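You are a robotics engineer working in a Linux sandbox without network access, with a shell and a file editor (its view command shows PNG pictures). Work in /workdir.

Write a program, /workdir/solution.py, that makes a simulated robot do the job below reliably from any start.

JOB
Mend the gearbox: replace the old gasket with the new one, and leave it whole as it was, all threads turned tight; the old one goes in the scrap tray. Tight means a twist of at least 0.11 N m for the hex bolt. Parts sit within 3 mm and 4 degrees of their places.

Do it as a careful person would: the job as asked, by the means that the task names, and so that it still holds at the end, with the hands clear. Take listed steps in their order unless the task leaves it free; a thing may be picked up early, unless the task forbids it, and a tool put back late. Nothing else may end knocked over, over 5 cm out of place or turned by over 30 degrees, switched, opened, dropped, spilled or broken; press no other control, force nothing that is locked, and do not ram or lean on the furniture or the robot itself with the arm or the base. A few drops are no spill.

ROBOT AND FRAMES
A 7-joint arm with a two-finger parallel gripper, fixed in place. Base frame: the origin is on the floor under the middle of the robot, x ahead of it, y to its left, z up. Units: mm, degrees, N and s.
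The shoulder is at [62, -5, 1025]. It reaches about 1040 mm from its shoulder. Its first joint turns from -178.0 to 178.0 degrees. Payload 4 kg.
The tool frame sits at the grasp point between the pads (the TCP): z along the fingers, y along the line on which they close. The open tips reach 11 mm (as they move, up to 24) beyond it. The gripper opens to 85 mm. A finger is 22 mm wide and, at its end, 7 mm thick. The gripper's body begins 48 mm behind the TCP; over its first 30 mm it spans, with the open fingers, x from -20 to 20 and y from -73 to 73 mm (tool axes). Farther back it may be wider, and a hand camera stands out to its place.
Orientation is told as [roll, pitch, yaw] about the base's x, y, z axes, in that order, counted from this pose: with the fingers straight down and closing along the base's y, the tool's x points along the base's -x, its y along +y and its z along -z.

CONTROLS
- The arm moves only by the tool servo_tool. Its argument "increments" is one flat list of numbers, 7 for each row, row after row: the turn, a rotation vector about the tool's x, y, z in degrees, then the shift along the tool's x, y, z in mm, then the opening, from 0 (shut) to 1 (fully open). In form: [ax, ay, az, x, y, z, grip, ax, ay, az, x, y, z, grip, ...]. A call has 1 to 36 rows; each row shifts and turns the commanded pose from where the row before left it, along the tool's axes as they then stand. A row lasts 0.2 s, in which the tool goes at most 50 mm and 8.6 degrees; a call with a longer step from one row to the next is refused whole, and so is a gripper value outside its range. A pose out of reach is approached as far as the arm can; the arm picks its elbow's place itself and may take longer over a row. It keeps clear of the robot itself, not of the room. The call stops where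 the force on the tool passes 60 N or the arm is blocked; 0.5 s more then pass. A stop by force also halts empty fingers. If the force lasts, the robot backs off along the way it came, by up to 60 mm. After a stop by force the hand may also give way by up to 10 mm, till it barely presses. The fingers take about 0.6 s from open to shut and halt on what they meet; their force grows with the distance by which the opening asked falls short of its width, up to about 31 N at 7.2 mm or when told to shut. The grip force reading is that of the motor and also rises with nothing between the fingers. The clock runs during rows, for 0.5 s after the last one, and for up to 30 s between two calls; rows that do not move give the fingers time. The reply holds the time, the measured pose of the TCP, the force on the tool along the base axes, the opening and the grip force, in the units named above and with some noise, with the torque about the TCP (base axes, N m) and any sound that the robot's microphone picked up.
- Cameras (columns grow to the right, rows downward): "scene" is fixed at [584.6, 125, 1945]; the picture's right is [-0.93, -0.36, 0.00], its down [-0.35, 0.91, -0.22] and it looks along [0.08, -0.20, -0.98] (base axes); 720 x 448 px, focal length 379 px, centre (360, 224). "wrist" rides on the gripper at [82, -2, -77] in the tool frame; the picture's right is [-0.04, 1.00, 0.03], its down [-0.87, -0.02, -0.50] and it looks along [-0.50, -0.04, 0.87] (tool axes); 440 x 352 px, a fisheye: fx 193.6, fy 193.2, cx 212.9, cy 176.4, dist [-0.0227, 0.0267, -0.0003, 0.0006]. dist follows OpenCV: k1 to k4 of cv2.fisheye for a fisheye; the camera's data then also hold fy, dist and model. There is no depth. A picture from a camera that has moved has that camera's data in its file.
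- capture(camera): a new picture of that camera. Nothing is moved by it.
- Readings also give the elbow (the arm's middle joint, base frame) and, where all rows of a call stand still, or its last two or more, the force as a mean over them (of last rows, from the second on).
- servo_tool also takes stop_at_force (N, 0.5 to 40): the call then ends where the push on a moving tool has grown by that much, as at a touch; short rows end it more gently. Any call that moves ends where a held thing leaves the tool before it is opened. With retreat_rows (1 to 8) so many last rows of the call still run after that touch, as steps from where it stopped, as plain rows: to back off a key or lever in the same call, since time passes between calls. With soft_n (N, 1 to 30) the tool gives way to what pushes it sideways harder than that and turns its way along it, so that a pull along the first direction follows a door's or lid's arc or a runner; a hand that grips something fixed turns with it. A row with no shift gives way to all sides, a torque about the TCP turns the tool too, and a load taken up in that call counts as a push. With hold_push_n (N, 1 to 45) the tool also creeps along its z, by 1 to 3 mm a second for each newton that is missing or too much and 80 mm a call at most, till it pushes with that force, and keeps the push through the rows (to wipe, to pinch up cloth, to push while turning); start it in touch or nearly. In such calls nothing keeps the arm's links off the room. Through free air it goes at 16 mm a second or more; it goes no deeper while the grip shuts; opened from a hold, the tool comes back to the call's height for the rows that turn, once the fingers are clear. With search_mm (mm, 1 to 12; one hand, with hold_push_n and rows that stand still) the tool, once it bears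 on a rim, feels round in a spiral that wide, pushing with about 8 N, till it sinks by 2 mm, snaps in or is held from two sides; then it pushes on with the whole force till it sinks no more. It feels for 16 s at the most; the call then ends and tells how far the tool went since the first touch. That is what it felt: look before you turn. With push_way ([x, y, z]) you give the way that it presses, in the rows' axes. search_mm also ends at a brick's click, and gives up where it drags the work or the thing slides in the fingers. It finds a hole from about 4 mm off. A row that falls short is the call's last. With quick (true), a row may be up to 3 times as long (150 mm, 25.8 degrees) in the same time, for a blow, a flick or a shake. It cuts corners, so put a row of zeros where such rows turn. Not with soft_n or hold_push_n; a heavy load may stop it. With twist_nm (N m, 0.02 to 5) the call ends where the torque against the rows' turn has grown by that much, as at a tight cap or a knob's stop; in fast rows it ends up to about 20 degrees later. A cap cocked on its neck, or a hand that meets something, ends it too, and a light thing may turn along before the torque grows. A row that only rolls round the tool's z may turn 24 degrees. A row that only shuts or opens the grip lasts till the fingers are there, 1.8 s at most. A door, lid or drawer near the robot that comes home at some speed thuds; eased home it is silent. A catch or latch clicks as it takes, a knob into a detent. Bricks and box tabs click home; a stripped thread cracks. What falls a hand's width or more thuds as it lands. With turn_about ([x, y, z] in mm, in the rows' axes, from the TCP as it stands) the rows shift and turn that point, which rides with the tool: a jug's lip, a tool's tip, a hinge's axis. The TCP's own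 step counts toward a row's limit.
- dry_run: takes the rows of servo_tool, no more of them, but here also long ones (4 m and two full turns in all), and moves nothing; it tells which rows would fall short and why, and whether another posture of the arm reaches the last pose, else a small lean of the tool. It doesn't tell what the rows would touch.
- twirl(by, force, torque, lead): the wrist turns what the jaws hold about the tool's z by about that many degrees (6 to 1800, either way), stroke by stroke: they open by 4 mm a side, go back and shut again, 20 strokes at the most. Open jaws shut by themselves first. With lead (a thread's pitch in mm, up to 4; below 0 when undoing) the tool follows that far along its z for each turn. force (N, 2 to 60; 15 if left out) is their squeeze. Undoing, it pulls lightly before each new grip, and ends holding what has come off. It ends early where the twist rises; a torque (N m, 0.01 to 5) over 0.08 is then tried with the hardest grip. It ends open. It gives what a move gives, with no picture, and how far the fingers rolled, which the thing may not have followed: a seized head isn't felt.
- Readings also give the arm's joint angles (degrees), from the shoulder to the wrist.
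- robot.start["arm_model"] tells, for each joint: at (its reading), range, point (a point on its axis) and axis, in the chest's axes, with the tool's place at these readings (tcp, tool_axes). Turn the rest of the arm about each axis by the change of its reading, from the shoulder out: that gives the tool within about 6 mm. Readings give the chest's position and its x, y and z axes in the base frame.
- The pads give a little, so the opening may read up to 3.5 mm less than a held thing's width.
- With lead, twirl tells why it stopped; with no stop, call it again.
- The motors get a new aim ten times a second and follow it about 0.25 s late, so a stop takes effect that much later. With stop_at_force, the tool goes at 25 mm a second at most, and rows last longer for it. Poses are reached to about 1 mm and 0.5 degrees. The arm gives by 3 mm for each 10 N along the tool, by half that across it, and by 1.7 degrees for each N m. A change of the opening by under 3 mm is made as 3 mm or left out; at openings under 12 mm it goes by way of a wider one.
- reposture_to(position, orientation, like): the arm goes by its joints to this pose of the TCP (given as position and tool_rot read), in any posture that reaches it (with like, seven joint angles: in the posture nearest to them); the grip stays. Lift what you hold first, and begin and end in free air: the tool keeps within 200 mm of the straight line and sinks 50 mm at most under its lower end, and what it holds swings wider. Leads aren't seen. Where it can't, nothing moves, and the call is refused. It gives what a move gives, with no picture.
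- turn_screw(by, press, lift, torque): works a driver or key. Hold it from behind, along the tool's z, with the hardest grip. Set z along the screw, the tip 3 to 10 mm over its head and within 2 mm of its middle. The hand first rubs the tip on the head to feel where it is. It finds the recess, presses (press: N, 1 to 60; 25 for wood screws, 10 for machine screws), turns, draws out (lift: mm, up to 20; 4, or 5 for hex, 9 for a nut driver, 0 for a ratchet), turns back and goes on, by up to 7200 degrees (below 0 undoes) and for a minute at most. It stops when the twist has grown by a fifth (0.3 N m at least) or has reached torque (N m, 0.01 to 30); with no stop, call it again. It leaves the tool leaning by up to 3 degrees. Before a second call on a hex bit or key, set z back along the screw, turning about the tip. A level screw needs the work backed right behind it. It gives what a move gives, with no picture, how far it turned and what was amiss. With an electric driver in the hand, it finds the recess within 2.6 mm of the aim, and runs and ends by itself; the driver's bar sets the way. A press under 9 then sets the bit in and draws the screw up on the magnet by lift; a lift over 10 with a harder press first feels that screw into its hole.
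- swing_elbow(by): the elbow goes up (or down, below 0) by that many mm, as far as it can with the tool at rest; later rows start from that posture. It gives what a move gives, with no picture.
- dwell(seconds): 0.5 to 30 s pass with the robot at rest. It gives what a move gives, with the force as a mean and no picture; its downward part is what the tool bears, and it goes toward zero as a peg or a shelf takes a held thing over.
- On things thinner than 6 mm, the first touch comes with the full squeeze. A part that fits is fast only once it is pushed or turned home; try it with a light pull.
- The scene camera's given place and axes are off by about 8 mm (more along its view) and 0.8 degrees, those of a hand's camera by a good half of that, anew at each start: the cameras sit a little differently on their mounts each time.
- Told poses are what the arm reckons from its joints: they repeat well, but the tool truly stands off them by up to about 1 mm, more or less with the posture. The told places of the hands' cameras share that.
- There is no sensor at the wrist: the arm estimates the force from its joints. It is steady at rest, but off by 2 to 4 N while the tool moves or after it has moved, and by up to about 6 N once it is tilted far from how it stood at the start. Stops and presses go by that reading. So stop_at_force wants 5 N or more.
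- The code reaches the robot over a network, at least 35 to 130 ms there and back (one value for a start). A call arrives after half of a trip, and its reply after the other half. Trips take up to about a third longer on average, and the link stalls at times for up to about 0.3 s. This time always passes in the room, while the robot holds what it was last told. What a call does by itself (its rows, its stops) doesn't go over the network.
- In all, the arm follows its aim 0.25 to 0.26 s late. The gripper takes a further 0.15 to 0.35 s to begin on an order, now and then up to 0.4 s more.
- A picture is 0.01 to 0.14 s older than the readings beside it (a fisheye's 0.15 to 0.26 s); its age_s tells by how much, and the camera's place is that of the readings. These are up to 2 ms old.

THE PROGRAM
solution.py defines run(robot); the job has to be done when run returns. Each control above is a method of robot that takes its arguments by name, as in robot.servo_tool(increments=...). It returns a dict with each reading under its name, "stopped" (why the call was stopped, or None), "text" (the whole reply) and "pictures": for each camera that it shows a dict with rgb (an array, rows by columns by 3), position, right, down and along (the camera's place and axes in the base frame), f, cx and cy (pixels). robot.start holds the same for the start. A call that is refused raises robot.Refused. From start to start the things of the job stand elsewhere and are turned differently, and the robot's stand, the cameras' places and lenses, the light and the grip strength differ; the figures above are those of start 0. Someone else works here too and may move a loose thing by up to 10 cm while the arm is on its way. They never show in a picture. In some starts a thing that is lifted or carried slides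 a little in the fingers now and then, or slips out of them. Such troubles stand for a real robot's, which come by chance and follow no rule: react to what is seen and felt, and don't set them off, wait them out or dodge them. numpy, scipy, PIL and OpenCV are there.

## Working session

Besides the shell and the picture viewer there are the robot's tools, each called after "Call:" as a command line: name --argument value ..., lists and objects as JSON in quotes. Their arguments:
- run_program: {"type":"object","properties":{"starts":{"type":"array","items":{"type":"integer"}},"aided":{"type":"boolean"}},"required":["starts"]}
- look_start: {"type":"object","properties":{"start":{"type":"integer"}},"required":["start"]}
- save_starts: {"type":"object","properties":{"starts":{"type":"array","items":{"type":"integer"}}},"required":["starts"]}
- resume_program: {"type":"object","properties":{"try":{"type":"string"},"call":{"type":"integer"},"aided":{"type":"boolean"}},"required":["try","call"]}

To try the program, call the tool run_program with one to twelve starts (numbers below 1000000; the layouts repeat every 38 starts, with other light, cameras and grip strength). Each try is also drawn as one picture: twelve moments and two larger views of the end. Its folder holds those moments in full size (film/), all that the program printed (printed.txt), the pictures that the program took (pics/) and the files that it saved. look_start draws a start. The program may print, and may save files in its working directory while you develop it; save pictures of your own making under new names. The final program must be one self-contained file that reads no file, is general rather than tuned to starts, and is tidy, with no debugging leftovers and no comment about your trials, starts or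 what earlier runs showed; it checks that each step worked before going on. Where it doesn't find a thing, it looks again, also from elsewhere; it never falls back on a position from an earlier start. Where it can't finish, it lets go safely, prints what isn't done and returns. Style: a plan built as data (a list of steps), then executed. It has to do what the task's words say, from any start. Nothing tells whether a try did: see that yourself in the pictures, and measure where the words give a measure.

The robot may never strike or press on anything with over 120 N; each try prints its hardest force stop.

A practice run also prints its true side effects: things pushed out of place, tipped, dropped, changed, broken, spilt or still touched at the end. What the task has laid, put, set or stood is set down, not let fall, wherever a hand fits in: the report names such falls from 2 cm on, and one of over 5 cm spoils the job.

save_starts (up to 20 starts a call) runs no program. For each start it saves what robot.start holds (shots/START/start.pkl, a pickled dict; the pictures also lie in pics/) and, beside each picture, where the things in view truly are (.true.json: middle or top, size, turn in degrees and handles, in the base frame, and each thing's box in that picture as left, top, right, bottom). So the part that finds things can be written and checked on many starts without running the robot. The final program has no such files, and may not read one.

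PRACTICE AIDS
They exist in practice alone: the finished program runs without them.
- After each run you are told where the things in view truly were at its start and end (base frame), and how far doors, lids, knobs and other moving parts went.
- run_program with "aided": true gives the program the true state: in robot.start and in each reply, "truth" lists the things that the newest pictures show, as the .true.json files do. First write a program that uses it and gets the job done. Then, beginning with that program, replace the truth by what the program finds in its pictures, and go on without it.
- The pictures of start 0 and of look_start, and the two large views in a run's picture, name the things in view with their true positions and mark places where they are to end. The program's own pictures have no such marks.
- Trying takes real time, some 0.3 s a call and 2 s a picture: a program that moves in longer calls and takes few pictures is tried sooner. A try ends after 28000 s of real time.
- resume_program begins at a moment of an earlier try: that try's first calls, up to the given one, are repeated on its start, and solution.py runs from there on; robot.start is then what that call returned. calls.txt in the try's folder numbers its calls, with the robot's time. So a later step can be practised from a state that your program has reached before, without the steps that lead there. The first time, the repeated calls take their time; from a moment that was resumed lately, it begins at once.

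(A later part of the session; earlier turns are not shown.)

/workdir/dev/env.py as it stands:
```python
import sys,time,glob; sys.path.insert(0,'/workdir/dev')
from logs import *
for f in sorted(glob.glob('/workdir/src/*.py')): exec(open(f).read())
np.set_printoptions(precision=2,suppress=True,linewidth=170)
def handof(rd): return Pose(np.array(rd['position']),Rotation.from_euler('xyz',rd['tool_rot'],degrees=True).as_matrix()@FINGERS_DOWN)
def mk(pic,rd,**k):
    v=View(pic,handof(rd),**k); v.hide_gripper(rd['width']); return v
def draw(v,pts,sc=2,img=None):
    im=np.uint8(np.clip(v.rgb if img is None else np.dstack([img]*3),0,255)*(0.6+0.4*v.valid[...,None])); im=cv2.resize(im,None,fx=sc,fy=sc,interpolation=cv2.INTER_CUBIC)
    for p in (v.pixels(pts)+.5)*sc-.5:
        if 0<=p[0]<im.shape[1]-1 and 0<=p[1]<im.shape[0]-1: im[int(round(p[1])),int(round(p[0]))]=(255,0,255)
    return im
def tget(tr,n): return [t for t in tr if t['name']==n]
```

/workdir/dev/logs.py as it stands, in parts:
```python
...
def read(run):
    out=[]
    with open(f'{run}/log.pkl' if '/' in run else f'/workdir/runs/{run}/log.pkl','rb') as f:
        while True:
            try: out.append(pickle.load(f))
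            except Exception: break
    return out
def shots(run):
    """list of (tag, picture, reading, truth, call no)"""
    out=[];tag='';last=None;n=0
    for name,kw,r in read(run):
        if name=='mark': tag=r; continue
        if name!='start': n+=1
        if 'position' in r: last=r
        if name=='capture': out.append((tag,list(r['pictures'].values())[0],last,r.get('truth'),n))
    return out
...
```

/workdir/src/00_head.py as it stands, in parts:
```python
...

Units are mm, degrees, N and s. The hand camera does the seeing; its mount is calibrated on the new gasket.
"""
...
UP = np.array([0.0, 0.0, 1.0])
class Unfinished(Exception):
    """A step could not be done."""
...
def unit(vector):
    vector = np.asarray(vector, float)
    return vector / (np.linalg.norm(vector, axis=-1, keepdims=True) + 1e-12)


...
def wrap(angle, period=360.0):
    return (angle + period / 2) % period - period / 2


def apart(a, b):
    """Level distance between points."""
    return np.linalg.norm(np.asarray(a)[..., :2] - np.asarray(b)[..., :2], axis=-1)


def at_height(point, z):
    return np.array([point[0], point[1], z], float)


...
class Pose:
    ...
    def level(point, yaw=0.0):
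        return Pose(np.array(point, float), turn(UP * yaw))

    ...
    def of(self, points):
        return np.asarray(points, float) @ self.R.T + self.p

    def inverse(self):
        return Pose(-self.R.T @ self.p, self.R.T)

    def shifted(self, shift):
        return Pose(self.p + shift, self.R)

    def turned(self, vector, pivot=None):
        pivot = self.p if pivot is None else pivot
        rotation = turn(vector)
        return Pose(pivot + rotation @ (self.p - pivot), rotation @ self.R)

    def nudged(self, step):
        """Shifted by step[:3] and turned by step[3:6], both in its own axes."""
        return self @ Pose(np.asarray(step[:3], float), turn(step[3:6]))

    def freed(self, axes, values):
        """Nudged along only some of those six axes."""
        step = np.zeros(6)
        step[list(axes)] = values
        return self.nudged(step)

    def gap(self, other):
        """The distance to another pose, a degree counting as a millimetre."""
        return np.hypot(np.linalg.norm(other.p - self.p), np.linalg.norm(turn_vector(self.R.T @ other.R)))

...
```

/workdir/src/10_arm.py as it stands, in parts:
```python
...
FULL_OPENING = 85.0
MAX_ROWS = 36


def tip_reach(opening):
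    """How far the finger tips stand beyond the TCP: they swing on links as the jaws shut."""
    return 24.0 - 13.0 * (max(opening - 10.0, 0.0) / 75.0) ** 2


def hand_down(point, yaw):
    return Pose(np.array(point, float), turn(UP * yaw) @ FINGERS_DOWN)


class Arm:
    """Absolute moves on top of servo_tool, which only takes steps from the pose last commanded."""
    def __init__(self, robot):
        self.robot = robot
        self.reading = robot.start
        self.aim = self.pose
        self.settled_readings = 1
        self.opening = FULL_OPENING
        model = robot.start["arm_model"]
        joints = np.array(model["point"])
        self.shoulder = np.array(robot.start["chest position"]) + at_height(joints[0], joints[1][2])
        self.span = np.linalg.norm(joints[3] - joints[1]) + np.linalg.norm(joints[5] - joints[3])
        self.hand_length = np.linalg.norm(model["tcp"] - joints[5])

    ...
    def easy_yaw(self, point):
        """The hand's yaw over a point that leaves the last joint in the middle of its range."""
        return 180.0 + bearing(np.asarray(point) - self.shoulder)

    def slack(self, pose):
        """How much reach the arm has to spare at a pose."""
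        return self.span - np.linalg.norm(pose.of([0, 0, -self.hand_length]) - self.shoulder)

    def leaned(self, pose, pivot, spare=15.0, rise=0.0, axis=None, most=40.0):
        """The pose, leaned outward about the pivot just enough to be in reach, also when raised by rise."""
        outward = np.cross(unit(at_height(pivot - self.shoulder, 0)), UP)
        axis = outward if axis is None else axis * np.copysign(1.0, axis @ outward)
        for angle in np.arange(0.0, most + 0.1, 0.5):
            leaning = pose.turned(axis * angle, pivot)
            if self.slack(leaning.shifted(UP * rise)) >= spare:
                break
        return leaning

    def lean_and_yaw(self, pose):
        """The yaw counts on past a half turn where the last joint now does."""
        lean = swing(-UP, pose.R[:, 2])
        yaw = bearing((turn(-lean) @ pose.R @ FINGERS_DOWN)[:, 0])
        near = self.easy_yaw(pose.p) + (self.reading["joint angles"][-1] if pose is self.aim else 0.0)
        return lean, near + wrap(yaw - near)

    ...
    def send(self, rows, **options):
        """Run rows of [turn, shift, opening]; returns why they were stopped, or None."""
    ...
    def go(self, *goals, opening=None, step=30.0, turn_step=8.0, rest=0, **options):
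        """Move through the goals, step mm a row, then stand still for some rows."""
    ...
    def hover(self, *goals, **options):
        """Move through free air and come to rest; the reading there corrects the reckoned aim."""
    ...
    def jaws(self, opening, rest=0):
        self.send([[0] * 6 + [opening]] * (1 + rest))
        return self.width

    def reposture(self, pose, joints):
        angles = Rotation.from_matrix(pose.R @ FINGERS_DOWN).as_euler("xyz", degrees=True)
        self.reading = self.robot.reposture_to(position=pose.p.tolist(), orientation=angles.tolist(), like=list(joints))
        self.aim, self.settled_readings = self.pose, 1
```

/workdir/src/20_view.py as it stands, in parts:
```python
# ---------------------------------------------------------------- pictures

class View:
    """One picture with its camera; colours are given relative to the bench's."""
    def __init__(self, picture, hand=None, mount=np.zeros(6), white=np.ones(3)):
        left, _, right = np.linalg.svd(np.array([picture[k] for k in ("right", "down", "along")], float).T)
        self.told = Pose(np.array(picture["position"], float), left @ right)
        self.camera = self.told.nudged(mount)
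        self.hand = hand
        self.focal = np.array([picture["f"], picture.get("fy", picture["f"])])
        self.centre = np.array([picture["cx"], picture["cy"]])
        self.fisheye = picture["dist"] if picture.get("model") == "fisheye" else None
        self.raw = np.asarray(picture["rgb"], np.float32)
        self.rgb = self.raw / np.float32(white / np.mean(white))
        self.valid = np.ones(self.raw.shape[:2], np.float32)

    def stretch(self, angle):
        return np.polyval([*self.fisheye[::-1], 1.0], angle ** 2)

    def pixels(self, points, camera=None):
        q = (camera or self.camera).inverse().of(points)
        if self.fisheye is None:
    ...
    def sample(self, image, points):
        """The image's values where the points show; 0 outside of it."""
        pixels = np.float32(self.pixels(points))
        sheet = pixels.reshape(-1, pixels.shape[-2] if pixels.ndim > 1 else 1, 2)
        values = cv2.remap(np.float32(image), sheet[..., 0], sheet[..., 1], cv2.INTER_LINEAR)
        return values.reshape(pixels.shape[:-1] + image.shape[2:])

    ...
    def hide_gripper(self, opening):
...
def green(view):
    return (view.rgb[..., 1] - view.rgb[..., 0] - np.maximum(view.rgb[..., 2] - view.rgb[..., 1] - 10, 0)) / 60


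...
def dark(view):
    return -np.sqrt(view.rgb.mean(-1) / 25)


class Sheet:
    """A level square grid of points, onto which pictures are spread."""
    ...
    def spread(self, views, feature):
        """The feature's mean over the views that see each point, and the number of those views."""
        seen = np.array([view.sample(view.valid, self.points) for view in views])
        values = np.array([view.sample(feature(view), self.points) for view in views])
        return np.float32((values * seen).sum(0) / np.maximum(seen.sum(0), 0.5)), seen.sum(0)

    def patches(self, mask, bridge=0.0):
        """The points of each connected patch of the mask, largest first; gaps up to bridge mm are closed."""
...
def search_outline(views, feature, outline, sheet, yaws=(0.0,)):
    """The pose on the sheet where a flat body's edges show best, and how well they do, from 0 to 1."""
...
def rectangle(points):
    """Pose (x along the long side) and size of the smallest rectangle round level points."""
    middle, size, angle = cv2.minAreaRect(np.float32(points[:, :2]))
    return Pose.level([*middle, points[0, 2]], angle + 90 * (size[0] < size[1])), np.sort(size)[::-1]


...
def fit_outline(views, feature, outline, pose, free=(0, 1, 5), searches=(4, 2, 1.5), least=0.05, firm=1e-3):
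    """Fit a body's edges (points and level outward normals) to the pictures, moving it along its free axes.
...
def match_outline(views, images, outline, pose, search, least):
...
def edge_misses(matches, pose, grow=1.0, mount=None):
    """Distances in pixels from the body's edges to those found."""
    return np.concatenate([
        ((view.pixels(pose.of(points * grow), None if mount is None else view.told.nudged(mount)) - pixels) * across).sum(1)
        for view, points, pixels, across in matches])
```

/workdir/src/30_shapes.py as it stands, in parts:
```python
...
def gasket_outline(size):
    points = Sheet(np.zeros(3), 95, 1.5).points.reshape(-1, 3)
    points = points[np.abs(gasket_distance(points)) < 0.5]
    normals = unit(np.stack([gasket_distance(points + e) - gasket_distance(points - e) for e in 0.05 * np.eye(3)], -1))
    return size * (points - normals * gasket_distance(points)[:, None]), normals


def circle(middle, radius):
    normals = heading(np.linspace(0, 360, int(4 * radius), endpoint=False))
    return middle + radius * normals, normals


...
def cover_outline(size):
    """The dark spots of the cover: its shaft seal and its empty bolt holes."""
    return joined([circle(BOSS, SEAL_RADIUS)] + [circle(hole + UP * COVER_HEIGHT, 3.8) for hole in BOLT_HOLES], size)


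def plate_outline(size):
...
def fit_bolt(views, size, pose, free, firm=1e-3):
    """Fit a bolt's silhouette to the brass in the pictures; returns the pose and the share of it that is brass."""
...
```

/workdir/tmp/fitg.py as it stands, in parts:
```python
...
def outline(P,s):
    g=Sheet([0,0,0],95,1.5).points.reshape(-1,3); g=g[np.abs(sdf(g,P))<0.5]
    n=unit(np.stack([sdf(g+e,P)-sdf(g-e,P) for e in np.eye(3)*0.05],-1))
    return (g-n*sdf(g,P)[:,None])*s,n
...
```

View /workdir/tmp/a.png

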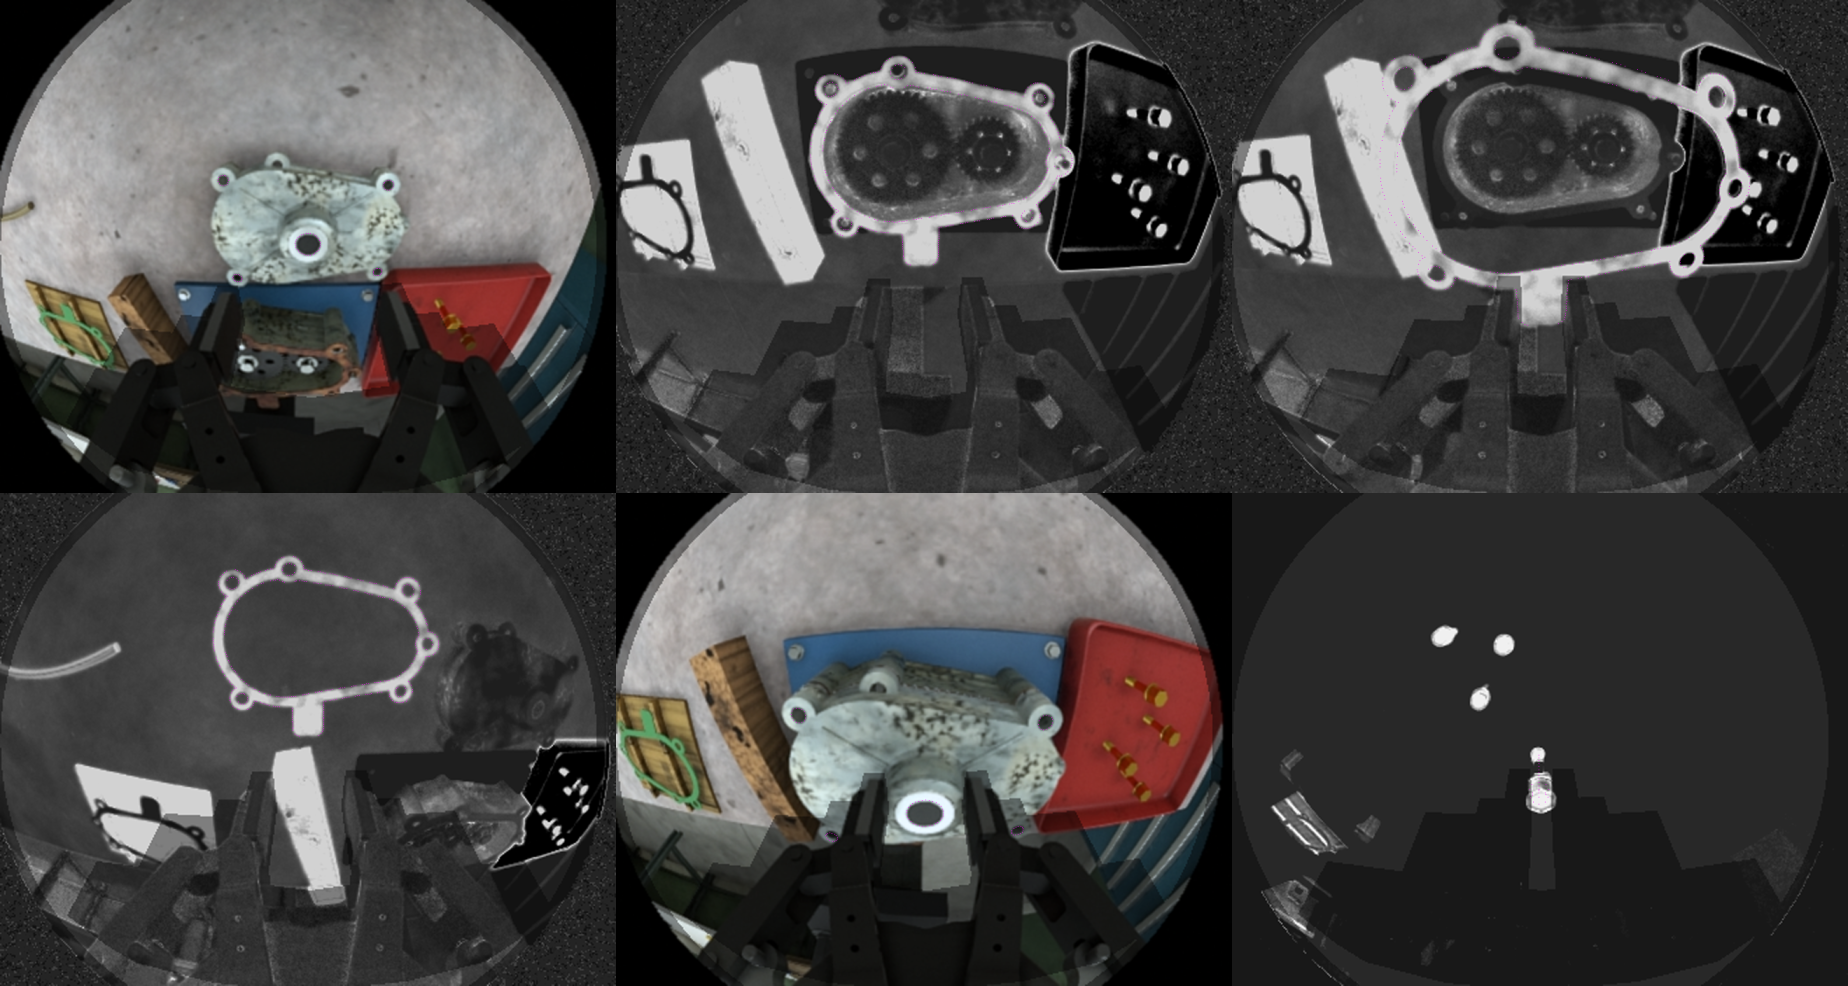

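```bash
cd /workdir && python3 - <<'E'
s=open('src/20_view.py').read()
s=s.replace('''        self.rgb = self.raw / np.float32(white / np.mean(white))
        self.valid = np.ones(self.raw.shape[:2], np.float32)
''','''        self.valid = np.ones(self.raw.shape[:2], np.float32)
        self.correct(mount, white)

    def correct(self, mount, white):
        self.camera = self.told.nudged(mount)
        self.rgb = self.raw / np.float32(white / np.mean(white))
''').replace("        self.camera = self.told.nudged(mount)\n        self.hand = hand","        self.hand = hand")
open('src/20_view.py','w').write(s)
s=open('src/10_arm.py').read()
s=s.replace('''    def reposture(self''','''    def lower(self, goal, force, leeway, beyond):
        """Go down slowly, up to beyond mm past the goal, till a touch. Returns the height left above the goal."""
        for _ in range(4):
            before = self.pose.p[2]
            touched = self.go(goal.shifted(-UP * beyond), step=1.5, stop_at_force=force)
            left = self.pose.p[2] - goal.p[2]
            if not touched or left < leeway or before - self.pose.p[2] < 1.5:
                break
        return left

    def feel_in(self, goal, push):
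        """Feel round for the hole or the pins. Returns the height left above the goal."""
        down = self.aim.R.T @ -UP
        self.send([[0] * 6 + [self.opening]] * 10, hold_push_n=push, search_mm=5, push_way=down.tolist())
        self.take_over(self.reading)
        return self.pose.p[2] - goal.p[2]

    def spin(self, way, opening):
        """One stroke: shut, roll by STROKE while following the thread (way 1 is clockwise), open and roll back."""
        turning = [[0, 0, way * STROKE / 15, 0, 0, way * sink, 0] for sink in (0.1, 0.1, 0.0) * 5]
        back = [[0, 0, -way * STROKE / 15, 0, 0, 0, opening]] * 15
        return self.send([[0] * 7] + turning) or self.send([[0] * 6 + [opening]] + back)

    def twirl(self, **arguments):
        self.take_over(self.robot.twirl(**arguments))
        return self.reading["stopped"] or ""

    def take_over(self, reading):
        self.reading = reading
        self.aim, self.settled_readings = self.pose, 1

    def reposture(self''')
s=s.replace('''        self.reading = self.robot.reposture_to(position=pose.p.tolist(), orientation=angles.tolist(), like=list(joints))
        self.aim, self.settled_readings = self.pose, 1
''','''        self.take_over(self.robot.reposture_to(position=pose.p.tolist(), orientation=angles.tolist(), like=joints))
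''').replace("MAX_ROWS = 36\n","MAX_ROWS = 36\nSTROKE = 300.0\n")
open('src/10_arm.py','w').write(s)
E
cat > src/40_parts.py <<'E'
# ---------------------------------------------------------------- the loose parts

LEVEL, ANY_WAY = (0, 1, 5), range(6)


@dataclass(frozen=True)
class Grip:
    """Where the pads take a part, how far the tips reach past that point, and the hand's yaw in the part's frame."""
    point: np.ndarray
    depth: float
    yaw: float
    opening: float
    width: float
    play: float


class Part:
    """Something that is carried; pose is where it was last seen."""
    least_share = 0.5

    def __init__(self, name, size, pose):
        self.name, self.size, self.pose = name, size, pose

    def sighted(self, views, guesses, free, firm=0.05):
        """Fit the part to the pictures from each guess and keep the best, if that is good enough."""
        fits = []
        for guess in guesses:
            fits.append(self.fit(views, guess, free, firm))
            if fits[-1][1] > 0.8:
                break
        pose, share = max(fits, key=lambda fit: fit[1], default=(None, 0.0))
        if share > self.least_share:
            self.pose = pose
        return share > self.least_share


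class Gasket(Part):
    def __init__(self, name, size, pose, colour):
        super().__init__(name, size, pose)
        self.colour, self.outline = colour, gasket_outline(size)

    def fit(self, views, pose, free, firm):
        return fit_outline(views, self.colour, self.outline, pose, free, (6, 3, 2, 1.5), firm=firm)

    def guesses(self, views, middle, half, floors):
        found = [search_outline(views, self.colour, self.outline, Sheet(at_height(middle, z + GASKET_THICKNESS), half, 2.5),
                                range(0, 360, 4)) for z in floors]
        return [pose for pose, _ in sorted(found, key=lambda hit: -hit[1])]

    def grips(self, by_tab):
        tab = [Grip(self.size * np.array([-9.7, -62.0, 0]), 5.5, yaw, 36, TAB_WIDTH * self.size, 3.5) for yaw in (90, -90)]
        band = [Grip(self.size * np.array([x, side * (41.05 - 0.1794 * x), 0]), 4.5, yaw - side * 10.2, 18,
                     BAND_WIDTH * self.size, 2.5)
                for x, side in ((15, 1), (18, -1), (28, 1), (3, 1), (30, -1)) for yaw in (0, 180)]
        return tab if by_tab else band + tab


class Cover(Part):
    least_share = 0.55

    def fit(self, views, pose, free, firm):
        return fit_outline(views, dark, cover_outline(self.size), pose, free, (4, 3, 2, 1.5), firm=firm)

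    def guesses(self, views, middle, half, floors):
        points, normals = cover_outline(self.size)
        found = []
        for z in floors:
            sheet = Sheet(at_height(middle, z + BOSS[2] * self.size), half, 1.5)
            seal, _ = search_outline(views, dark, circle(np.zeros(3), SEAL_RADIUS * self.size), sheet)
            poses = [Pose.level(seal.p, yaw).freed((0, 1, 2), -BOSS * self.size) for yaw in range(0, 360, 2)]
            inside, outside = (np.array([pose.of(points + side * normals) for pose in poses]) for side in (-2, 2))
            falls = sum(np.tanh(view.sample(dark(view), inside) - view.sample(dark(view), outside)).mean(1) for view in views)
            found += [poses[falls.argmax()], poses[falls.argmax() - len(poses) // 2]]
        return found

    def grips(self):
        return [Grip(self.size * BOSS - 6 * UP, 8, yaw, 68, BOSS_WIDTH * self.size, 4) for yaw in (90, 0, 180, -90)]


class Bolt(Part):
    least_share = 0.45

    def fit(self, views, pose, free, firm):
        return fit_bolt(views, self.size, pose, [axis for axis in free if axis != 5], firm)

    def guesses(self, views, middle, half, floors):
        return []

    def grips(self):
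        return [Grip(UP * (BOLT_LENGTH * self.size - 3), 3.5, 0, 25, HEAD_WIDTH * self.size + 1, 3)]


E
cat > src/50_job.py <<'E'
# ---------------------------------------------------------------- seeing, picking and placing

SIGHT = unit([-0.31, -0.035, 0.95])  # in the tool's axes: the middle of what the hand camera sees past the fingers
REST_HEIGHT, TRAY_FLOOR, TRAY_RIM = 16.0, 4.0, 30.0


class Worker:
    def __init__(self, robot):
        self.arm = Arm(robot)
        self.camera_place = self.arm.pose.inverse().of(robot.start["pictures"]["wrist"]["position"])
        self.mount, self.white = np.zeros(6), np.ones(3)
        self.bench = None
        self.held = self.grip = self.in_hand = None

    def picture(self):
        picture = self.arm.robot.capture(camera="wrist")["pictures"]["wrist"]
        view = View(picture, self.arm.pose, self.mount, self.white)
        view.hide_gripper(self.arm.width)
        return view

    def aloft(self, pose):
        """The pose, raised so that the hand and its load clear everything on the bench."""
        raised = pose.shifted(UP * max(self.bench + (175 if self.held else 145) - pose.p[2], 0))
        return self.arm.leaned(raised, raised.p, spare=8)

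    def travel(self, goal, opening=None):
        arm = self.arm
        near = apart(arm.aim.p, goal.p) < 15 and arm.aim.shifted(goal.p - arm.aim.p).gap(goal) < 15
        way = [] if near else [self.aloft(arm.aim), self.aloft(goal)]
        stopped = arm.hover(*way, goal, opening=opening)
        if stopped:
            raise Unfinished(stopped)

    def look(self, target, yaw=0.0, pitch=0.0, distance=200.0):
        """A picture of a point; a pitch below 0 looks more steeply down on it."""
        hand = hand_down(target, self.arm.easy_yaw(target) + yaw)
        hand = hand.turned(hand.R[:, 1] * pitch)
        hand = self.arm.leaned(hand.freed((0, 1, 2), -self.camera_place - SIGHT * distance), target)
        self.travel(self.aloft(hand), FULL_OPENING)
        return self.picture()

    def overview(self, sides):
        views = []
        for side in sides:
            hand = hand_down(self.arm.shoulder + [500, side, 65], 180).turned([0, -25, 0])
            if self.bench is not None:
                self.arm.go(self.aloft(self.arm.aim))
            self.arm.hover(hand, opening=FULL_OPENING)
            views.append(self.picture())
        return views

    def ever_wider(self, point):
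        """Pictures with the area that they cover: round a point, then of the whole bench."""
        yield [self.look(point, yaw, -10, 260) for yaw in (-50, 50)], point, 230
        for side in sorted((-280, 0, 280), key=lambda y: abs(y - point[1])):
            yield self.overview((side - 60, side + 60)), self.arm.shoulder + [640, side, 0], 320

    def find(self, part, floors):
        for views, middle, half in self.ever_wider(at_height(part.pose.p, self.bench + 20)):
            if part.sighted(views, part.guesses(views, middle, half, floors), ANY_WAY, 0.3):
                views = [self.look(part.pose.p, yaw) for yaw in (70, -70)]
                if part.sighted(views, [part.pose], ANY_WAY):
                    return
        raise Unfinished(f"{part.name} is nowhere to be seen")

    def hand_for(self, part, grip, target):
        """The hand's pose in the part's frame, leaning as little as reach at both ends allows; None if there is none."""
        arm = self.arm
        upright = hand_down(grip.point + UP * (tip_reach(grip.width) - grip.depth), grip.yaw)
        outward = part.pose.R.T @ np.cross(unit(at_height(part.pose.of(grip.point) - arm.shoulder, 0)), UP)
        for angle in np.arange(0.0, 36.0):
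            axes = [upright.R[:, 1], -upright.R[:, 1]] + [outward] * int(isinstance(part, Gasket) and angle < 15)
            for axis in axes:
                hand = upright.turned(axis * angle, grip.point).shifted(UP * 0.08 * angle)
                if all(arm.reaches(end @ hand) for end in (part.pose, target)):
                    return hand
        return None

    def pick(self, part, grips, target, floors):
        """Take the part and lift it clear, in a grip that can also set it at the target."""
        arm = self.arm
        for grip in grips:
            for _ in range(3):
                hand, expected = self.hand_for(part, grip, target), part.pose
                if hand is None:
                    break
                self.travel((expected @ hand).shifted(UP * 32), grip.opening)
                if part.sighted([self.picture()], [expected], LEVEL) and part.pose.gap(expected) < 5:
                    break
                self.find(part, floors)
            if hand is not None and self.grasp(part, grip, hand):
                return
        raise Unfinished(f"{part.name} could not be gripped")

    def grasp(self, part, grip, hand):
        arm, goal = self.arm, part.pose @ hand
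        arm.go(goal.shifted(UP * (grip.depth + 10)), step=8)
        if arm.lower(goal, force=6, leeway=1.5, beyond=0) < 2.0 and abs(arm.jaws(0) - grip.width) < grip.play:
            self.held, self.grip, self.in_hand = part, grip, arm.pose.inverse() @ part.pose
            arm.go(goal.shifted(UP * 32), step=4)
            self.check_hold()
            return True
        arm.jaws(grip.opening)
        arm.go(goal.shifted(UP * 32), step=8)
        return False

    def check_hold(self):
        part = self.held
        part.pose = self.arm.pose @ self.in_hand
        if self.arm.width < 2:
            self.held = None
            raise Unfinished(f"{part.name} slipped out of the fingers")

    def measure_hold(self):
        """See how the held part sits in the fingers, between which it may have slid or swung."""
        self.check_hold()
        part, hand = self.held, self.arm.pose
        if isinstance(part, Bolt):
            self.picture()
            return
        pads = hand.of([0, 0, 18])
        guesses = [part.pose.turned(hand.R[:, 1] * swung, pads).shifted(hand.R @ [across, 0, along])
                   for swung in (0, -8, 8, -16, 16) for along in (0, 6) for across in (0, -6, 6)]
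        if not part.sighted([self.picture()], guesses, ANY_WAY, 0.2):
            raise Unfinished(f"{part.name} is not seen in the fingers")
        self.in_hand = hand.inverse() @ part.pose

    def place(self, target, clearance, fitted):
        """Set the held part down and let go; a fitted one goes onto pins or into a hole."""
        arm = self.arm
        self.travel(self.aloft(target @ self.in_hand.inverse()))
        self.measure_hold()
        self.travel(target.shifted(UP * clearance) @ self.in_hand.inverse())
        self.measure_hold()
        goal = target @ self.in_hand.inverse()
        arm.go(goal.shifted(UP * (clearance - 3)), step=3)
        left = arm.lower(goal, force=6, leeway=4, beyond=6)
        if fitted and left > fitted:
            left = arm.feel_in(goal, push=7)
        if left > (fitted or 12):
            arm.go(arm.aim.shifted(UP * clearance), step=4)
            raise Unfinished(f"{self.held.name} stopped {left:.0f} mm above its place")
        self.release(target)

    def release(self, place):
        self.held.pose, self.held = place, None
        self.arm.jaws(self.grip.opening)
        self.arm.hover(self.arm.aim.shifted(UP * 30), step=8)


# ---------------------------------------------------------------- the steps of the job

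class Job(Worker):
    def __init__(self, robot):
        super().__init__(robot)
        self.size, self.seat, self.tray = 1.0, None, None
        self.new_gasket = self.old_gasket = self.cover = None
        self.bolts, self.overviews = [], []

    def raise_arm(self):
        self.arm.reposture(hand_down(self.arm.shoulder + [390, 0, 75], 180), [0, 15, 0, 80, 0, 85, 0])

    def survey(self):
        """The bench's height and colour, and roughly where the new gasket, the gearbox and the tray are."""
        self.overviews = views = self.overview((-120, 120, 300, -300) if self.overviews else (-120, 120))
        middle = self.arm.shoulder + [660, 0, 0]

        def likeness(z):
            sheets = [view.sample(view.raw, Sheet(at_height(middle, z), 250, 4).points) for view in views[:2]]
            first, second = (np.tanh((cv2.GaussianBlur(s, (0, 0), 1) - cv2.GaussianBlur(s, (0, 0), 4)) / 3) for s in sheets)
            return np.mean(first * second)

        self.bench = max(middle[2] - np.arange(100.0, 400.0, 3.0), key=likeness)
        middle = at_height(middle, self.bench)
        self.white = np.median(views[0].sample(views[0].raw, Sheet(middle, 220, 4).points), axis=(0, 1))
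        for view in views:
            view.correct(self.mount, self.white)
        gasket = self.new_gasket = Gasket("the new gasket", self.size, None, green)
        if not gasket.sighted(views, gasket.guesses(views, middle, 600, [self.bench + REST_HEIGHT]), (0, 1, 2, 5)):
            raise Unfinished("the new gasket is not seen")
        points, normals = plate_outline(self.size)
        plate, score = search_outline(views, blue, (points * [1, 1, 0], normals), Sheet(middle + 4 * UP, 450, 3),
                                      np.arange(-90, 90, 3) - 90)
        if score < 0.2:
            raise Unfinished("the gearbox is not seen")
        self.seat = plate.shifted(-UP * PLATE_TOP)
        self.tray = self.tray_in(views, middle, 600)
        if self.tray is None:
            raise Unfinished("the scrap tray is not seen")

    def tray_in(self, views, middle, half):
        sheet = Sheet(at_height(middle, self.bench + TRAY_RIM), half, 2.5)
        for patch in sheet.patches(sheet.spread(views, red)[0] > 0.3, bridge=10)[:4]:
            pose, (length, width) = rectangle(patch)
            if 140 < width <= length < 300 and len(patch) * sheet.cell ** 2 > 0.7 * length * width:
                return pose
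        return None

    def calibrate(self):
        """Fit the camera's mount and the parts' size to pictures of the new gasket from several sides."""
        gasket, views, matches = self.new_gasket, [], []
        for yaw, pitch, distance in ((-100, 0, 205), (0, 30, 230), (0, 0, 240), (100, 0, 205)):
            view, expected = self.look(gasket.pose.p, yaw, pitch, distance), gasket.pose
            guesses = gasket.guesses([view], expected.p, 130, [self.bench + REST_HEIGHT])
            if not gasket.sighted([view], guesses, (0, 1, 2, 5)) or apart(gasket.pose.p, expected.p) > 35:
                self.survey()
                raise Unfinished("the new gasket is no longer where it was")
            views.append(view)
            matches += match_outline([view], [green(view)], gasket.outline, gasket.pose, 1.5, 0.05)[0]
        views += self.overviews
        pose, size, mount = gasket.pose, gasket.size, self.mount
        for search in (5, 3, 2, 2):
            fit = least_squares(
                lambda x: np.r_[edge_misses(matches, pose.freed((0, 1, 2, 5), x[:4]), 1 + x[4] / 100, x[5:]),
                                x[5:8] / 10, x[8:]],
                np.r_[np.zeros(5), mount], loss="soft_l1", f_scale=0.3).x
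            pose, size, mount = pose.freed((0, 1, 2, 5), fit[:4]), size * (1 + fit[4] / 100), fit[5:]
            for view in views:
                view.correct(mount, self.white)
            matches = match_outline(views, [green(view) for view in views], gasket_outline(size), pose, search, 0.05)[0]
        shares = [np.sum(np.abs(edge_misses([match], pose)) < 0.7) / len(gasket.outline[0]) for match in matches]
        if min(shares[:4]) < 0.6 or max(shares[4:]) < 0.5:
            self.survey()
            raise Unfinished("the pictures of the new gasket do not agree")
        self.size, self.mount, self.new_gasket = size, mount, Gasket(gasket.name, size, pose, green)

    def measure_gearbox(self):
        """The gasket's seat: its place from the cover's shaft seal, its yaw from the base plate and the tab."""
        size = self.size
        views = [self.look(self.seat.of(UP * COVER_HEIGHT), yaw, pitch, 170)
                 for yaw, pitch in ((90, 5), (0, 25), (0, -5), (-90, 5))]
        ring = circle(np.zeros(3), SEAL_RADIUS * size)
        seal, _ = search_outline(views, dark, ring, Sheet(self.seat.of(BOSS * size), 45, 1.5))
        seal, seal_share = fit_outline(views, dark, ring, seal, (0, 1, 2), (6, 4, 2, 1.5))
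        seat = Pose(seal.p, self.seat.R).freed((0, 1, 2), -BOSS * size)
        plate, plate_share = fit_outline(views, blue, plate_outline(size), seat, LEVEL, (8, 4, 2))
        if seal_share < 0.7 or plate_share < 0.25 or apart(plate.p, seat.p) > 5:
            self.survey()
            raise Unfinished("the gearbox is not seen clearly")
        ways = [Pose.level(seal.p, plate.yaw + half).freed((0, 1, 2), -BOSS * size) for half in (0, 180)]
        self.seat = max(ways, key=lambda way: self.tab_colour(views, rusty, way))
        self.bench = self.seat.p[2] - HOUSING_HEIGHT * size
        self.cover = Cover("the cover", size, self.seat)
        self.old_gasket = Gasket("the old gasket", size, self.seat, rusty)
        self.bolts = [Bolt(f"bolt {n + 1}", size, self.hole(n)) for n in range(len(BOLT_HOLES))]

    def tab_colour(self, views, colour, seat):
        """The colour's measure where a gasket's tab sticks out, in the picture that shows it best."""
        points = seat.of(self.size * Sheet([-9.7, -65, 0], 4, 1).points)
        return max(np.mean(view.sample(colour(view) * view.valid, points)) for view in views)

    def hole(self, n, raised=0.0):
        """A bolt's pose in its hole, when it is this far from tight."""
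        tip = self.seat.of(self.size * (BOLT_HOLES[n] + UP * TIGHT_TIP)) + UP * raised
        return Pose.level(tip, self.arm.easy_yaw(self.seat.p))

    def parking(self, part):
        """The nearest free place on the bench behind the gearbox; the best one is kept for the cover."""
        outward = unit(at_height(self.seat.p - self.arm.shoulder, 0))
        middle = at_height(self.seat.p + 150 * outward, self.bench)
        view, sheet = self.look(middle, 0, -20, 300), Sheet(middle, 330, 3)
        rgb = np.log(cv2.GaussianBlur(view.sample(view.rgb, sheet.points), (0, 0), 1) + 6)
        free = (np.ptp(rgb, axis=-1) < 0.28) & (rgb.mean(-1) > np.log(0.4 * self.white.mean()))
        free &= (view.sample(view.valid, sheet.points) > 0.9) & ((sheet.points - self.seat.p) @ outward > -40)
        free &= (np.abs(self.seat.inverse().of(sheet.points)[..., :2]) > self.size * np.array(PLATE_HALVES)).any(-1)
        for bolt in self.bolts:
            free &= apart(sheet.points, bolt.pose.p) > 12

        def nearest(room):
            places = sheet.points[ndimage.distance_transform_edt(np.pad(free, 1))[1:-1, 1:-1] * sheet.cell > room]
            if not len(places):
                raise Unfinished(f"there is no room for {part.name} on the bench")
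            return places[apart(places, self.arm.shoulder).argmin()]

        place = nearest(92)
        if part is self.cover:
            return Pose.level(place, self.seat.yaw)
        free &= apart(sheet.points, place) > 70
        return Pose.level(nearest(45), self.hole(0).yaw)

    def floors(self):
        return [self.bench + REST_HEIGHT, self.bench, self.seat.p[2]]

    def to_head(self, n, raised, yaw):
        """Bring the open fingers round a bolt's head."""
        top = self.hole(n, raised).of(UP * BOLT_LENGTH * self.size)
        goal = hand_down(top + UP * (tip_reach(HEAD_WIDTH) - 6), self.arm.easy_yaw(top) + yaw)
        self.travel(goal.shifted(UP * 18), 25)
        if self.arm.lower(goal, force=7, leeway=1.5, beyond=0) > 2.5:
            raise Unfinished(f"the fingers do not get round the head of bolt {n + 1}")

    def undo_bolt(self, n):
        arm = self.arm
        self.to_head(n, 0.0, -STROKE / 2)
        for _ in range(6):
            if arm.spin(-1, 25):
                break
        if not any("come off" in arm.twirl(by=-900, force=30, lead=-PITCH) for _ in range(3)):
            raise Unfinished(f"bolt {n + 1} does not come off its thread")
        loose = self.bolts[n].pose = self.hole(n, THREAD_DEPTH)
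        arm.go(arm.aim.shifted(UP * 2), hand_down(arm.aim.p + UP * 2, loose.yaw), hand_down(arm.aim.p, loose.yaw), opening=0)
        arm.jaws(25)
        arm.go(arm.aim.shifted(UP * 15))

    def park_bolt(self, n):
        bolt = self.bolts[n]
        place = self.parking(bolt)
        self.pick(bolt, bolt.grips(), place, self.floors())
        self.place(place, 12, 0)
        if not bolt.sighted([self.picture()], [place], LEVEL):
            raise Unfinished(f"{bolt.name} does not stand where it was set")

    def park_cover(self):
        place = self.parking(self.cover)
        self.pick(self.cover, self.cover.grips(), place, self.floors())
        self.place(place, 12, 0)
        if not self.cover.sighted([self.picture()], [place], LEVEL):
            raise Unfinished("the cover does not lie where it was set")

    def scrap_old_gasket(self):
        gasket = self.old_gasket
        for views, middle, half in self.ever_wider(self.tray.p):
            tray = self.tray_in(views, middle, half)
            if tray is not None:
                break
        else:
            raise Unfinished("the scrap tray is not seen")
        self.tray = tray
        place = Pose.level(at_height(tray.p, self.bench + TRAY_FLOOR + GASKET_THICKNESS),
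                           self.seat.yaw + wrap(tray.yaw - self.seat.yaw, 180)).freed((0, 1), (-5.5, 9))
        self.pick(gasket, gasket.grips(True), place, self.floors())
        self.place(place, 35, 0)
        if not gasket.sighted([self.look(place.p)], [place], LEVEL):
            raise Unfinished("the old gasket is not seen in the tray")

    def lay_new_gasket(self):
        gasket = self.new_gasket
        self.pick(gasket, gasket.grips(gasket.pose.p[2] > self.bench + 35), self.seat, self.floors())
        self.place(self.seat, 18, 5.5)
        views = [self.look(self.seat.p, yaw, 0, 180) for yaw in (50, -50)]
        if not gasket.sighted(views, [self.seat], ANY_WAY) or gasket.pose.gap(self.seat) > 3:
            raise Unfinished("the new gasket does not lie on its seat")

    def refit_cover(self):
        self.pick(self.cover, self.cover.grips(), self.seat, self.floors())
        self.place(self.seat, 18, 3)
        views = [self.look(self.seat.of(UP * COVER_HEIGHT), yaw, 0, 170) for yaw in (70, -70)]
        if not self.cover.sighted(views, [self.seat], ANY_WAY) or self.cover.pose.gap(self.seat) > 3:
            raise Unfinished("the cover does not lie on its seat")

    def insert_bolt(self, n):
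        bolt, place = self.bolts[n], self.hole(n, THREAD_DEPTH)
        self.pick(bolt, bolt.grips(), place, self.floors())
        self.place(place, 32, 4)

    def screw_in_bolt(self, n):
        self.to_head(n, THREAD_DEPTH, STROKE / 2)
        for _ in range(6):
            if self.arm.spin(1, 25):
                break
        self.arm.jaws(25)
        self.arm.go(self.arm.aim.shifted(UP * 18))

    def tighten_bolt(self, n):
        arm, bolt = self.arm, self.bolts[n]
        self.to_head(n, 0.5, 0)
        tight = any("rose to the torque" in arm.twirl(by=720, force=30, torque=TORQUE, lead=PITCH) for _ in range(2))
        arm.go(arm.aim.shifted(UP * 18), opening=25)
        if not tight:
            raise Unfinished(f"{bolt.name} does not come tight")

    def inspect(self):
        views = [self.look(self.seat.of(UP * COVER_HEIGHT), yaw, pitch, 170) for yaw, pitch in ((90, 5), (0, 25), (-90, 5))]
        for n, bolt in enumerate(self.bolts):
            bolt.sighted(views, [self.hole(n)], (0, 1, 2))

    def stand_clear(self):
        self.travel(hand_down(self.arm.shoulder + [390, 0, 75], 180), FULL_OPENING)


TORQUE = 0.16
BOLTS = range(len(BOLT_HOLES))
PLAN = [
    ("raise the arm", Job.raise_arm),
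    ("find the things on the bench", Job.survey),
    ("calibrate the hand camera", Job.calibrate),
    ("measure the gearbox", Job.measure_gearbox),
    *[step for n in BOLTS for step in ((f"undo bolt {n + 1}", Job.undo_bolt, n),
                                       (f"stand bolt {n + 1} on the bench", Job.park_bolt, n))],
    ("take the cover off", Job.park_cover),
    ("put the old gasket in the scrap tray", Job.scrap_old_gasket),
    ("lay the new gasket on the housing", Job.lay_new_gasket),
    ("put the cover back", Job.refit_cover),
    *[(f"set bolt {n + 1} in its hole", Job.insert_bolt, n) for n in BOLTS],
    *[(f"screw bolt {n + 1} in", Job.screw_in_bolt, n) for n in BOLTS],
    *[(f"tighten bolt {n + 1}", Job.tighten_bolt, n) for n in BOLTS],
    ("inspect the work", Job.inspect),
    ("take the hand away", Job.stand_clear),
]
ATTEMPTS = 3


def run(robot):
    job = Job(robot)
    for number, (title, action, *arguments) in enumerate(PLAN):
        for _ in range(ATTEMPTS):
            try:
                action(job, *arguments)
                break
            except (Unfinished, robot.Refused) as trouble:
                print(f"Trouble with the step '{title}': {trouble}")
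                if job.held:
                    return
        else:
            print("Not done: " + "; ".join(step[0] for step in PLAN[number:]))
            return
    print("The gearbox is mended.")
E
python3 - <<'E'
s=open('/workdir/src/10_arm.py').read()
s=s.replace('''    def leaned(self, pose, pivot, spare=15.0, rise=0.0, axis=None, most=40.0):
        """The pose, leaned outward about the pivot just enough to be in reach, also when raised by rise."""
        outward = np.cross(unit(at_height(pivot - self.shoulder, 0)), UP)
        axis = outward if axis is None else axis * np.copysign(1.0, axis @ outward)
        for angle in np.arange(0.0, most + 0.1, 0.5):
            leaning = pose.turned(axis * angle, pivot)
            if self.slack(leaning.shifted(UP * rise)) >= spare:
''','''    def reaches(self, pose):
        """Whether the hand can come straight down to the pose."""
        twist = self.lean_and_yaw(pose)[1] - self.easy_yaw(pose.p)
        return self.slack(pose.shifted(UP * 35)) > 8 and abs(twist) < 165

    def leaned(self, pose, pivot, spare=15.0):
        """The pose, leaned outward about the pivot just enough to be in reach."""
        axis = np.cross(unit(at_height(pivot - self.shoulder, 0)), UP)
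        for angle in np.arange(0.0, 45.0, 0.5):
            leaning = pose.turned(axis * angle, pivot)
            if self.slack(leaning) >= spare:
''')
open('/workdir/src/10_arm.py','w').write(s)
E
cat > dev/logger.py <<'E'


# ---- development wrapper
import pickle as _pk, time as _tm
class _Log:
    def __init__(s,robot):
        s._r=robot; s.start=dict(robot.start); s.Refused=robot.Refused; s.f=open('log.pkl','wb'); s.truth={}; s.n=0
        if 'arm_model' not in s.start:
            s.start.update(robot.dwell(seconds=0.5)); s.start['pictures']=robot.capture(camera='wrist')['pictures']; s.n=2
            s.start['arm_model']=dict(point=[[62,-5,0],[62,-5,0],[0,0,0],[62,-5,420.9],[0,0,0],[62,-5,735.3]],tcp=[62,-5,735.3+309.5])
        _pk.dump(('start',{},s.start),s.f); s._t(s.start)
    def _t(s,r):
        d={}
        for t in r.get('truth',[]): d.setdefault(t['name'],[]).append(t)
        s.truth.update(d)
    def __getattr__(s,name):
        fn=getattr(s._r,name)
        def call(**kw):
            r=fn(**kw); s.n+=1; _pk.dump((name,kw,r),s.f); s.f.flush(); s._t(r); return r
        return call
    def mark(s,tag): _pk.dump(('mark',{},tag),s.f)
    def note(s,**kw): _pk.dump(('note',kw,{}),s.f); s.f.flush()
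def _P(p): return None if p is None else (p.p.tolist(),p.R.tolist())
def _state(j):
    return dict(mount=list(map(float,j.mount)),white=list(map(float,j.white)),bench=None if j.bench is None else float(j.bench),size=float(j.size),seat=_P(j.seat),tray=_P(j.tray),
                parts=[_P(p.pose) if p else None for p in (j.new_gasket,j.old_gasket,j.cover,*j.bolts)],opening=float(j.arm.opening))
_run=run
_RESUME=globals().get('_RESUME')
def run(robot):
    global PLAN
    L=_Log(robot)
    def step(i,title,fn):
        def f(job,*a):
            if _RESUME and job.seat is None:
                S=_RESUME[1]; Q=lambda p:Pose(np.array(p[0]),np.array(p[1])); P=[Q(p) for p in S['parts']]
                job.mount,job.white,job.bench,job.size,job.seat,job.tray=np.array(S['mount']),np.array(S['white']),S['bench'],S['size'],Q(S['seat']),Q(S['tray'])
                job.new_gasket=Gasket('the new gasket',job.size,P[0],green); job.old_gasket=Gasket('the old gasket',job.size,P[1],rusty); job.cover=Cover('the cover',job.size,P[2])
                job.bolts=[Bolt(f'bolt {n+1}',job.size,p) for n,p in enumerate(P[3:])]; job.arm.opening=S['opening']
                if '_hook' in globals(): _hook(job,L)
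            L.note(kind='step',i=i,title=title,state=_state(job),n=L.n+(_RESUME[3] if _RESUME else 0)); L.mark(title)
            try: return fn(job,*a)
            except Exception as e: L.note(kind='trouble',text=repr(e)); raise
        return f
    PLAN=[(t,step(i,t,fn),*a) for i,(t,fn,*a) in enumerate(PLAN)]
    if _RESUME: PLAN=PLAN[_RESUME[0]:_RESUME[2]]
    if '_ONLY' in globals(): PLAN=[PLAN[i] for i in _ONLY]
    for cls in (Gasket,Cover,Bolt):
        def wrapfit(old):
            def fit(self,views,pose,free,*a,**k):
                q,sh=old(self,views,pose,free,*a,**k); L.note(kind='fit',name=self.name,size=float(self.size),guess=_P(pose),pose=_P(q),share=float(sh),views=len(views),free=len(list(free))); return q,sh
            return fit
        cls.fit=wrapfit(cls.fit)
    for nm in ('lower','feel_in'):
        def wrapl(old,nm):
            def f(self,*a,**k):
                r=old(self,*a,**k); L.note(kind=nm,left=float(r)); return r
            return f
        setattr(Arm,nm,wrapl(getattr(Arm,nm),nm))
    _run(L)
E
python3 - <<'E'
s=open('/workdir/dev/logs.py').read()
s=s.replace("        if name=='mark': tag=r; continue\n","        if name=='mark': tag=r; continue\n        if name=='note': continue\n")
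open('/workdir/dev/logs.py','w').write(s)
E
cat > tmp/t2.py <<'E'
exec(open('/workdir/dev/env.py').read())
class R: pass
for st in range(1,7):
    L=read(f'012_start{st}'); S=shots(f'012_start{st}'); r=R(); r.start=L[0][2]; j=Job(r); it=iter(S)
    def nxt(*a,**k):
        tag,p,rd,tr,n=next(it); return mk(p,rd,mount=j.mount,white=j.white)
    j.overview=lambda sides:[nxt() for _ in sides]; j.look=nxt
    T=lambda n:tget(S[7][3]+S[0][3]+S[1][3],n)[0]
    t0=time.time(); j.survey(); t1=time.time(); c=T('side cover'); s=c['size'][0]/155.8
    F=Pose.level([*c['centre'][:2],c['foot_top_z'][0]],c['yaw']).nudged([-5.75*s,-3.2*s,0,0,0,0])
    print(st,'seat0',j.seat.p-F.p,round(j.seat.yaw-F.yaw,1),'tray',j.tray.p[:2]-T('scrap')['top'][:2],round(wrap(j.tray.yaw-T('scrap')['yaw'],180),1),end=' ')
    j.calibrate(); t2=time.time(); j.measure_gearbox(); print('seat',j.seat.p-F.p,round(j.seat.yaw-F.yaw,1),'s %.3f %.3f'%(j.size,s),np.array([t1-t0,t2-t1,time.time()-t2]))
E
python3 tmp/t2.py
```

```text
1 seat0 [0.82 7.04 8.6 ] 0.0 tray [ 1.32 26.69] -0.6 seat [ 0.79 -0.51  0.71] -0.3 s 1.008 1.008 [2.   0.99 0.08]
2 seat0 [ 3.09  0.99 -1.2 ] 0.0 tray [1.99 8.92] 0.4 seat [ 0.57 -0.27 -0.4 ] -0.2 s 1.031 1.033 [1.95 0.99 0.08]
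3 seat0 [-0.84 -2.02  3.7 ] -2.0 tray [-4.5   7.77] -0.4 seat [-0.35 -0.41  0.25] -0.4 s 1.014 1.021 [1.99 0.95 0.08]
4 seat0 [ 3.83 -0.22 -2.2 ] -1.0 tray [3.68 8.18] -0.4 seat [0.07 0.19 0.21] -0.2 s 1.055 1.053 [1.98 0.96 0.08]
5 seat0 [-9.46 -1.59 -4.2 ] 2.0 tray [-5.5   8.76] -0.0 seat [-0.29 -0.58  1.38] -0.1 s 1.013 1.014 [1.94 0.93 0.08]
6 seat0 [2.4  8.52 2.8 ] 0.0 tray [ 0.22 22.56] 0.6 seat [-0.21  0.29 -1.36] 0.3 s 1.006 1.001 [1.93 0.96 0.08]
```

```bash
cd /workdir && df -h . | tail -1 && du -sh runs/012_start1 && cat src/*.py dev/logger.py > solution.py && python3 -c "import solution"
```

```text
/dev/vda        252G  1.8G   80G   3% /
19M	runs/012_start1
```

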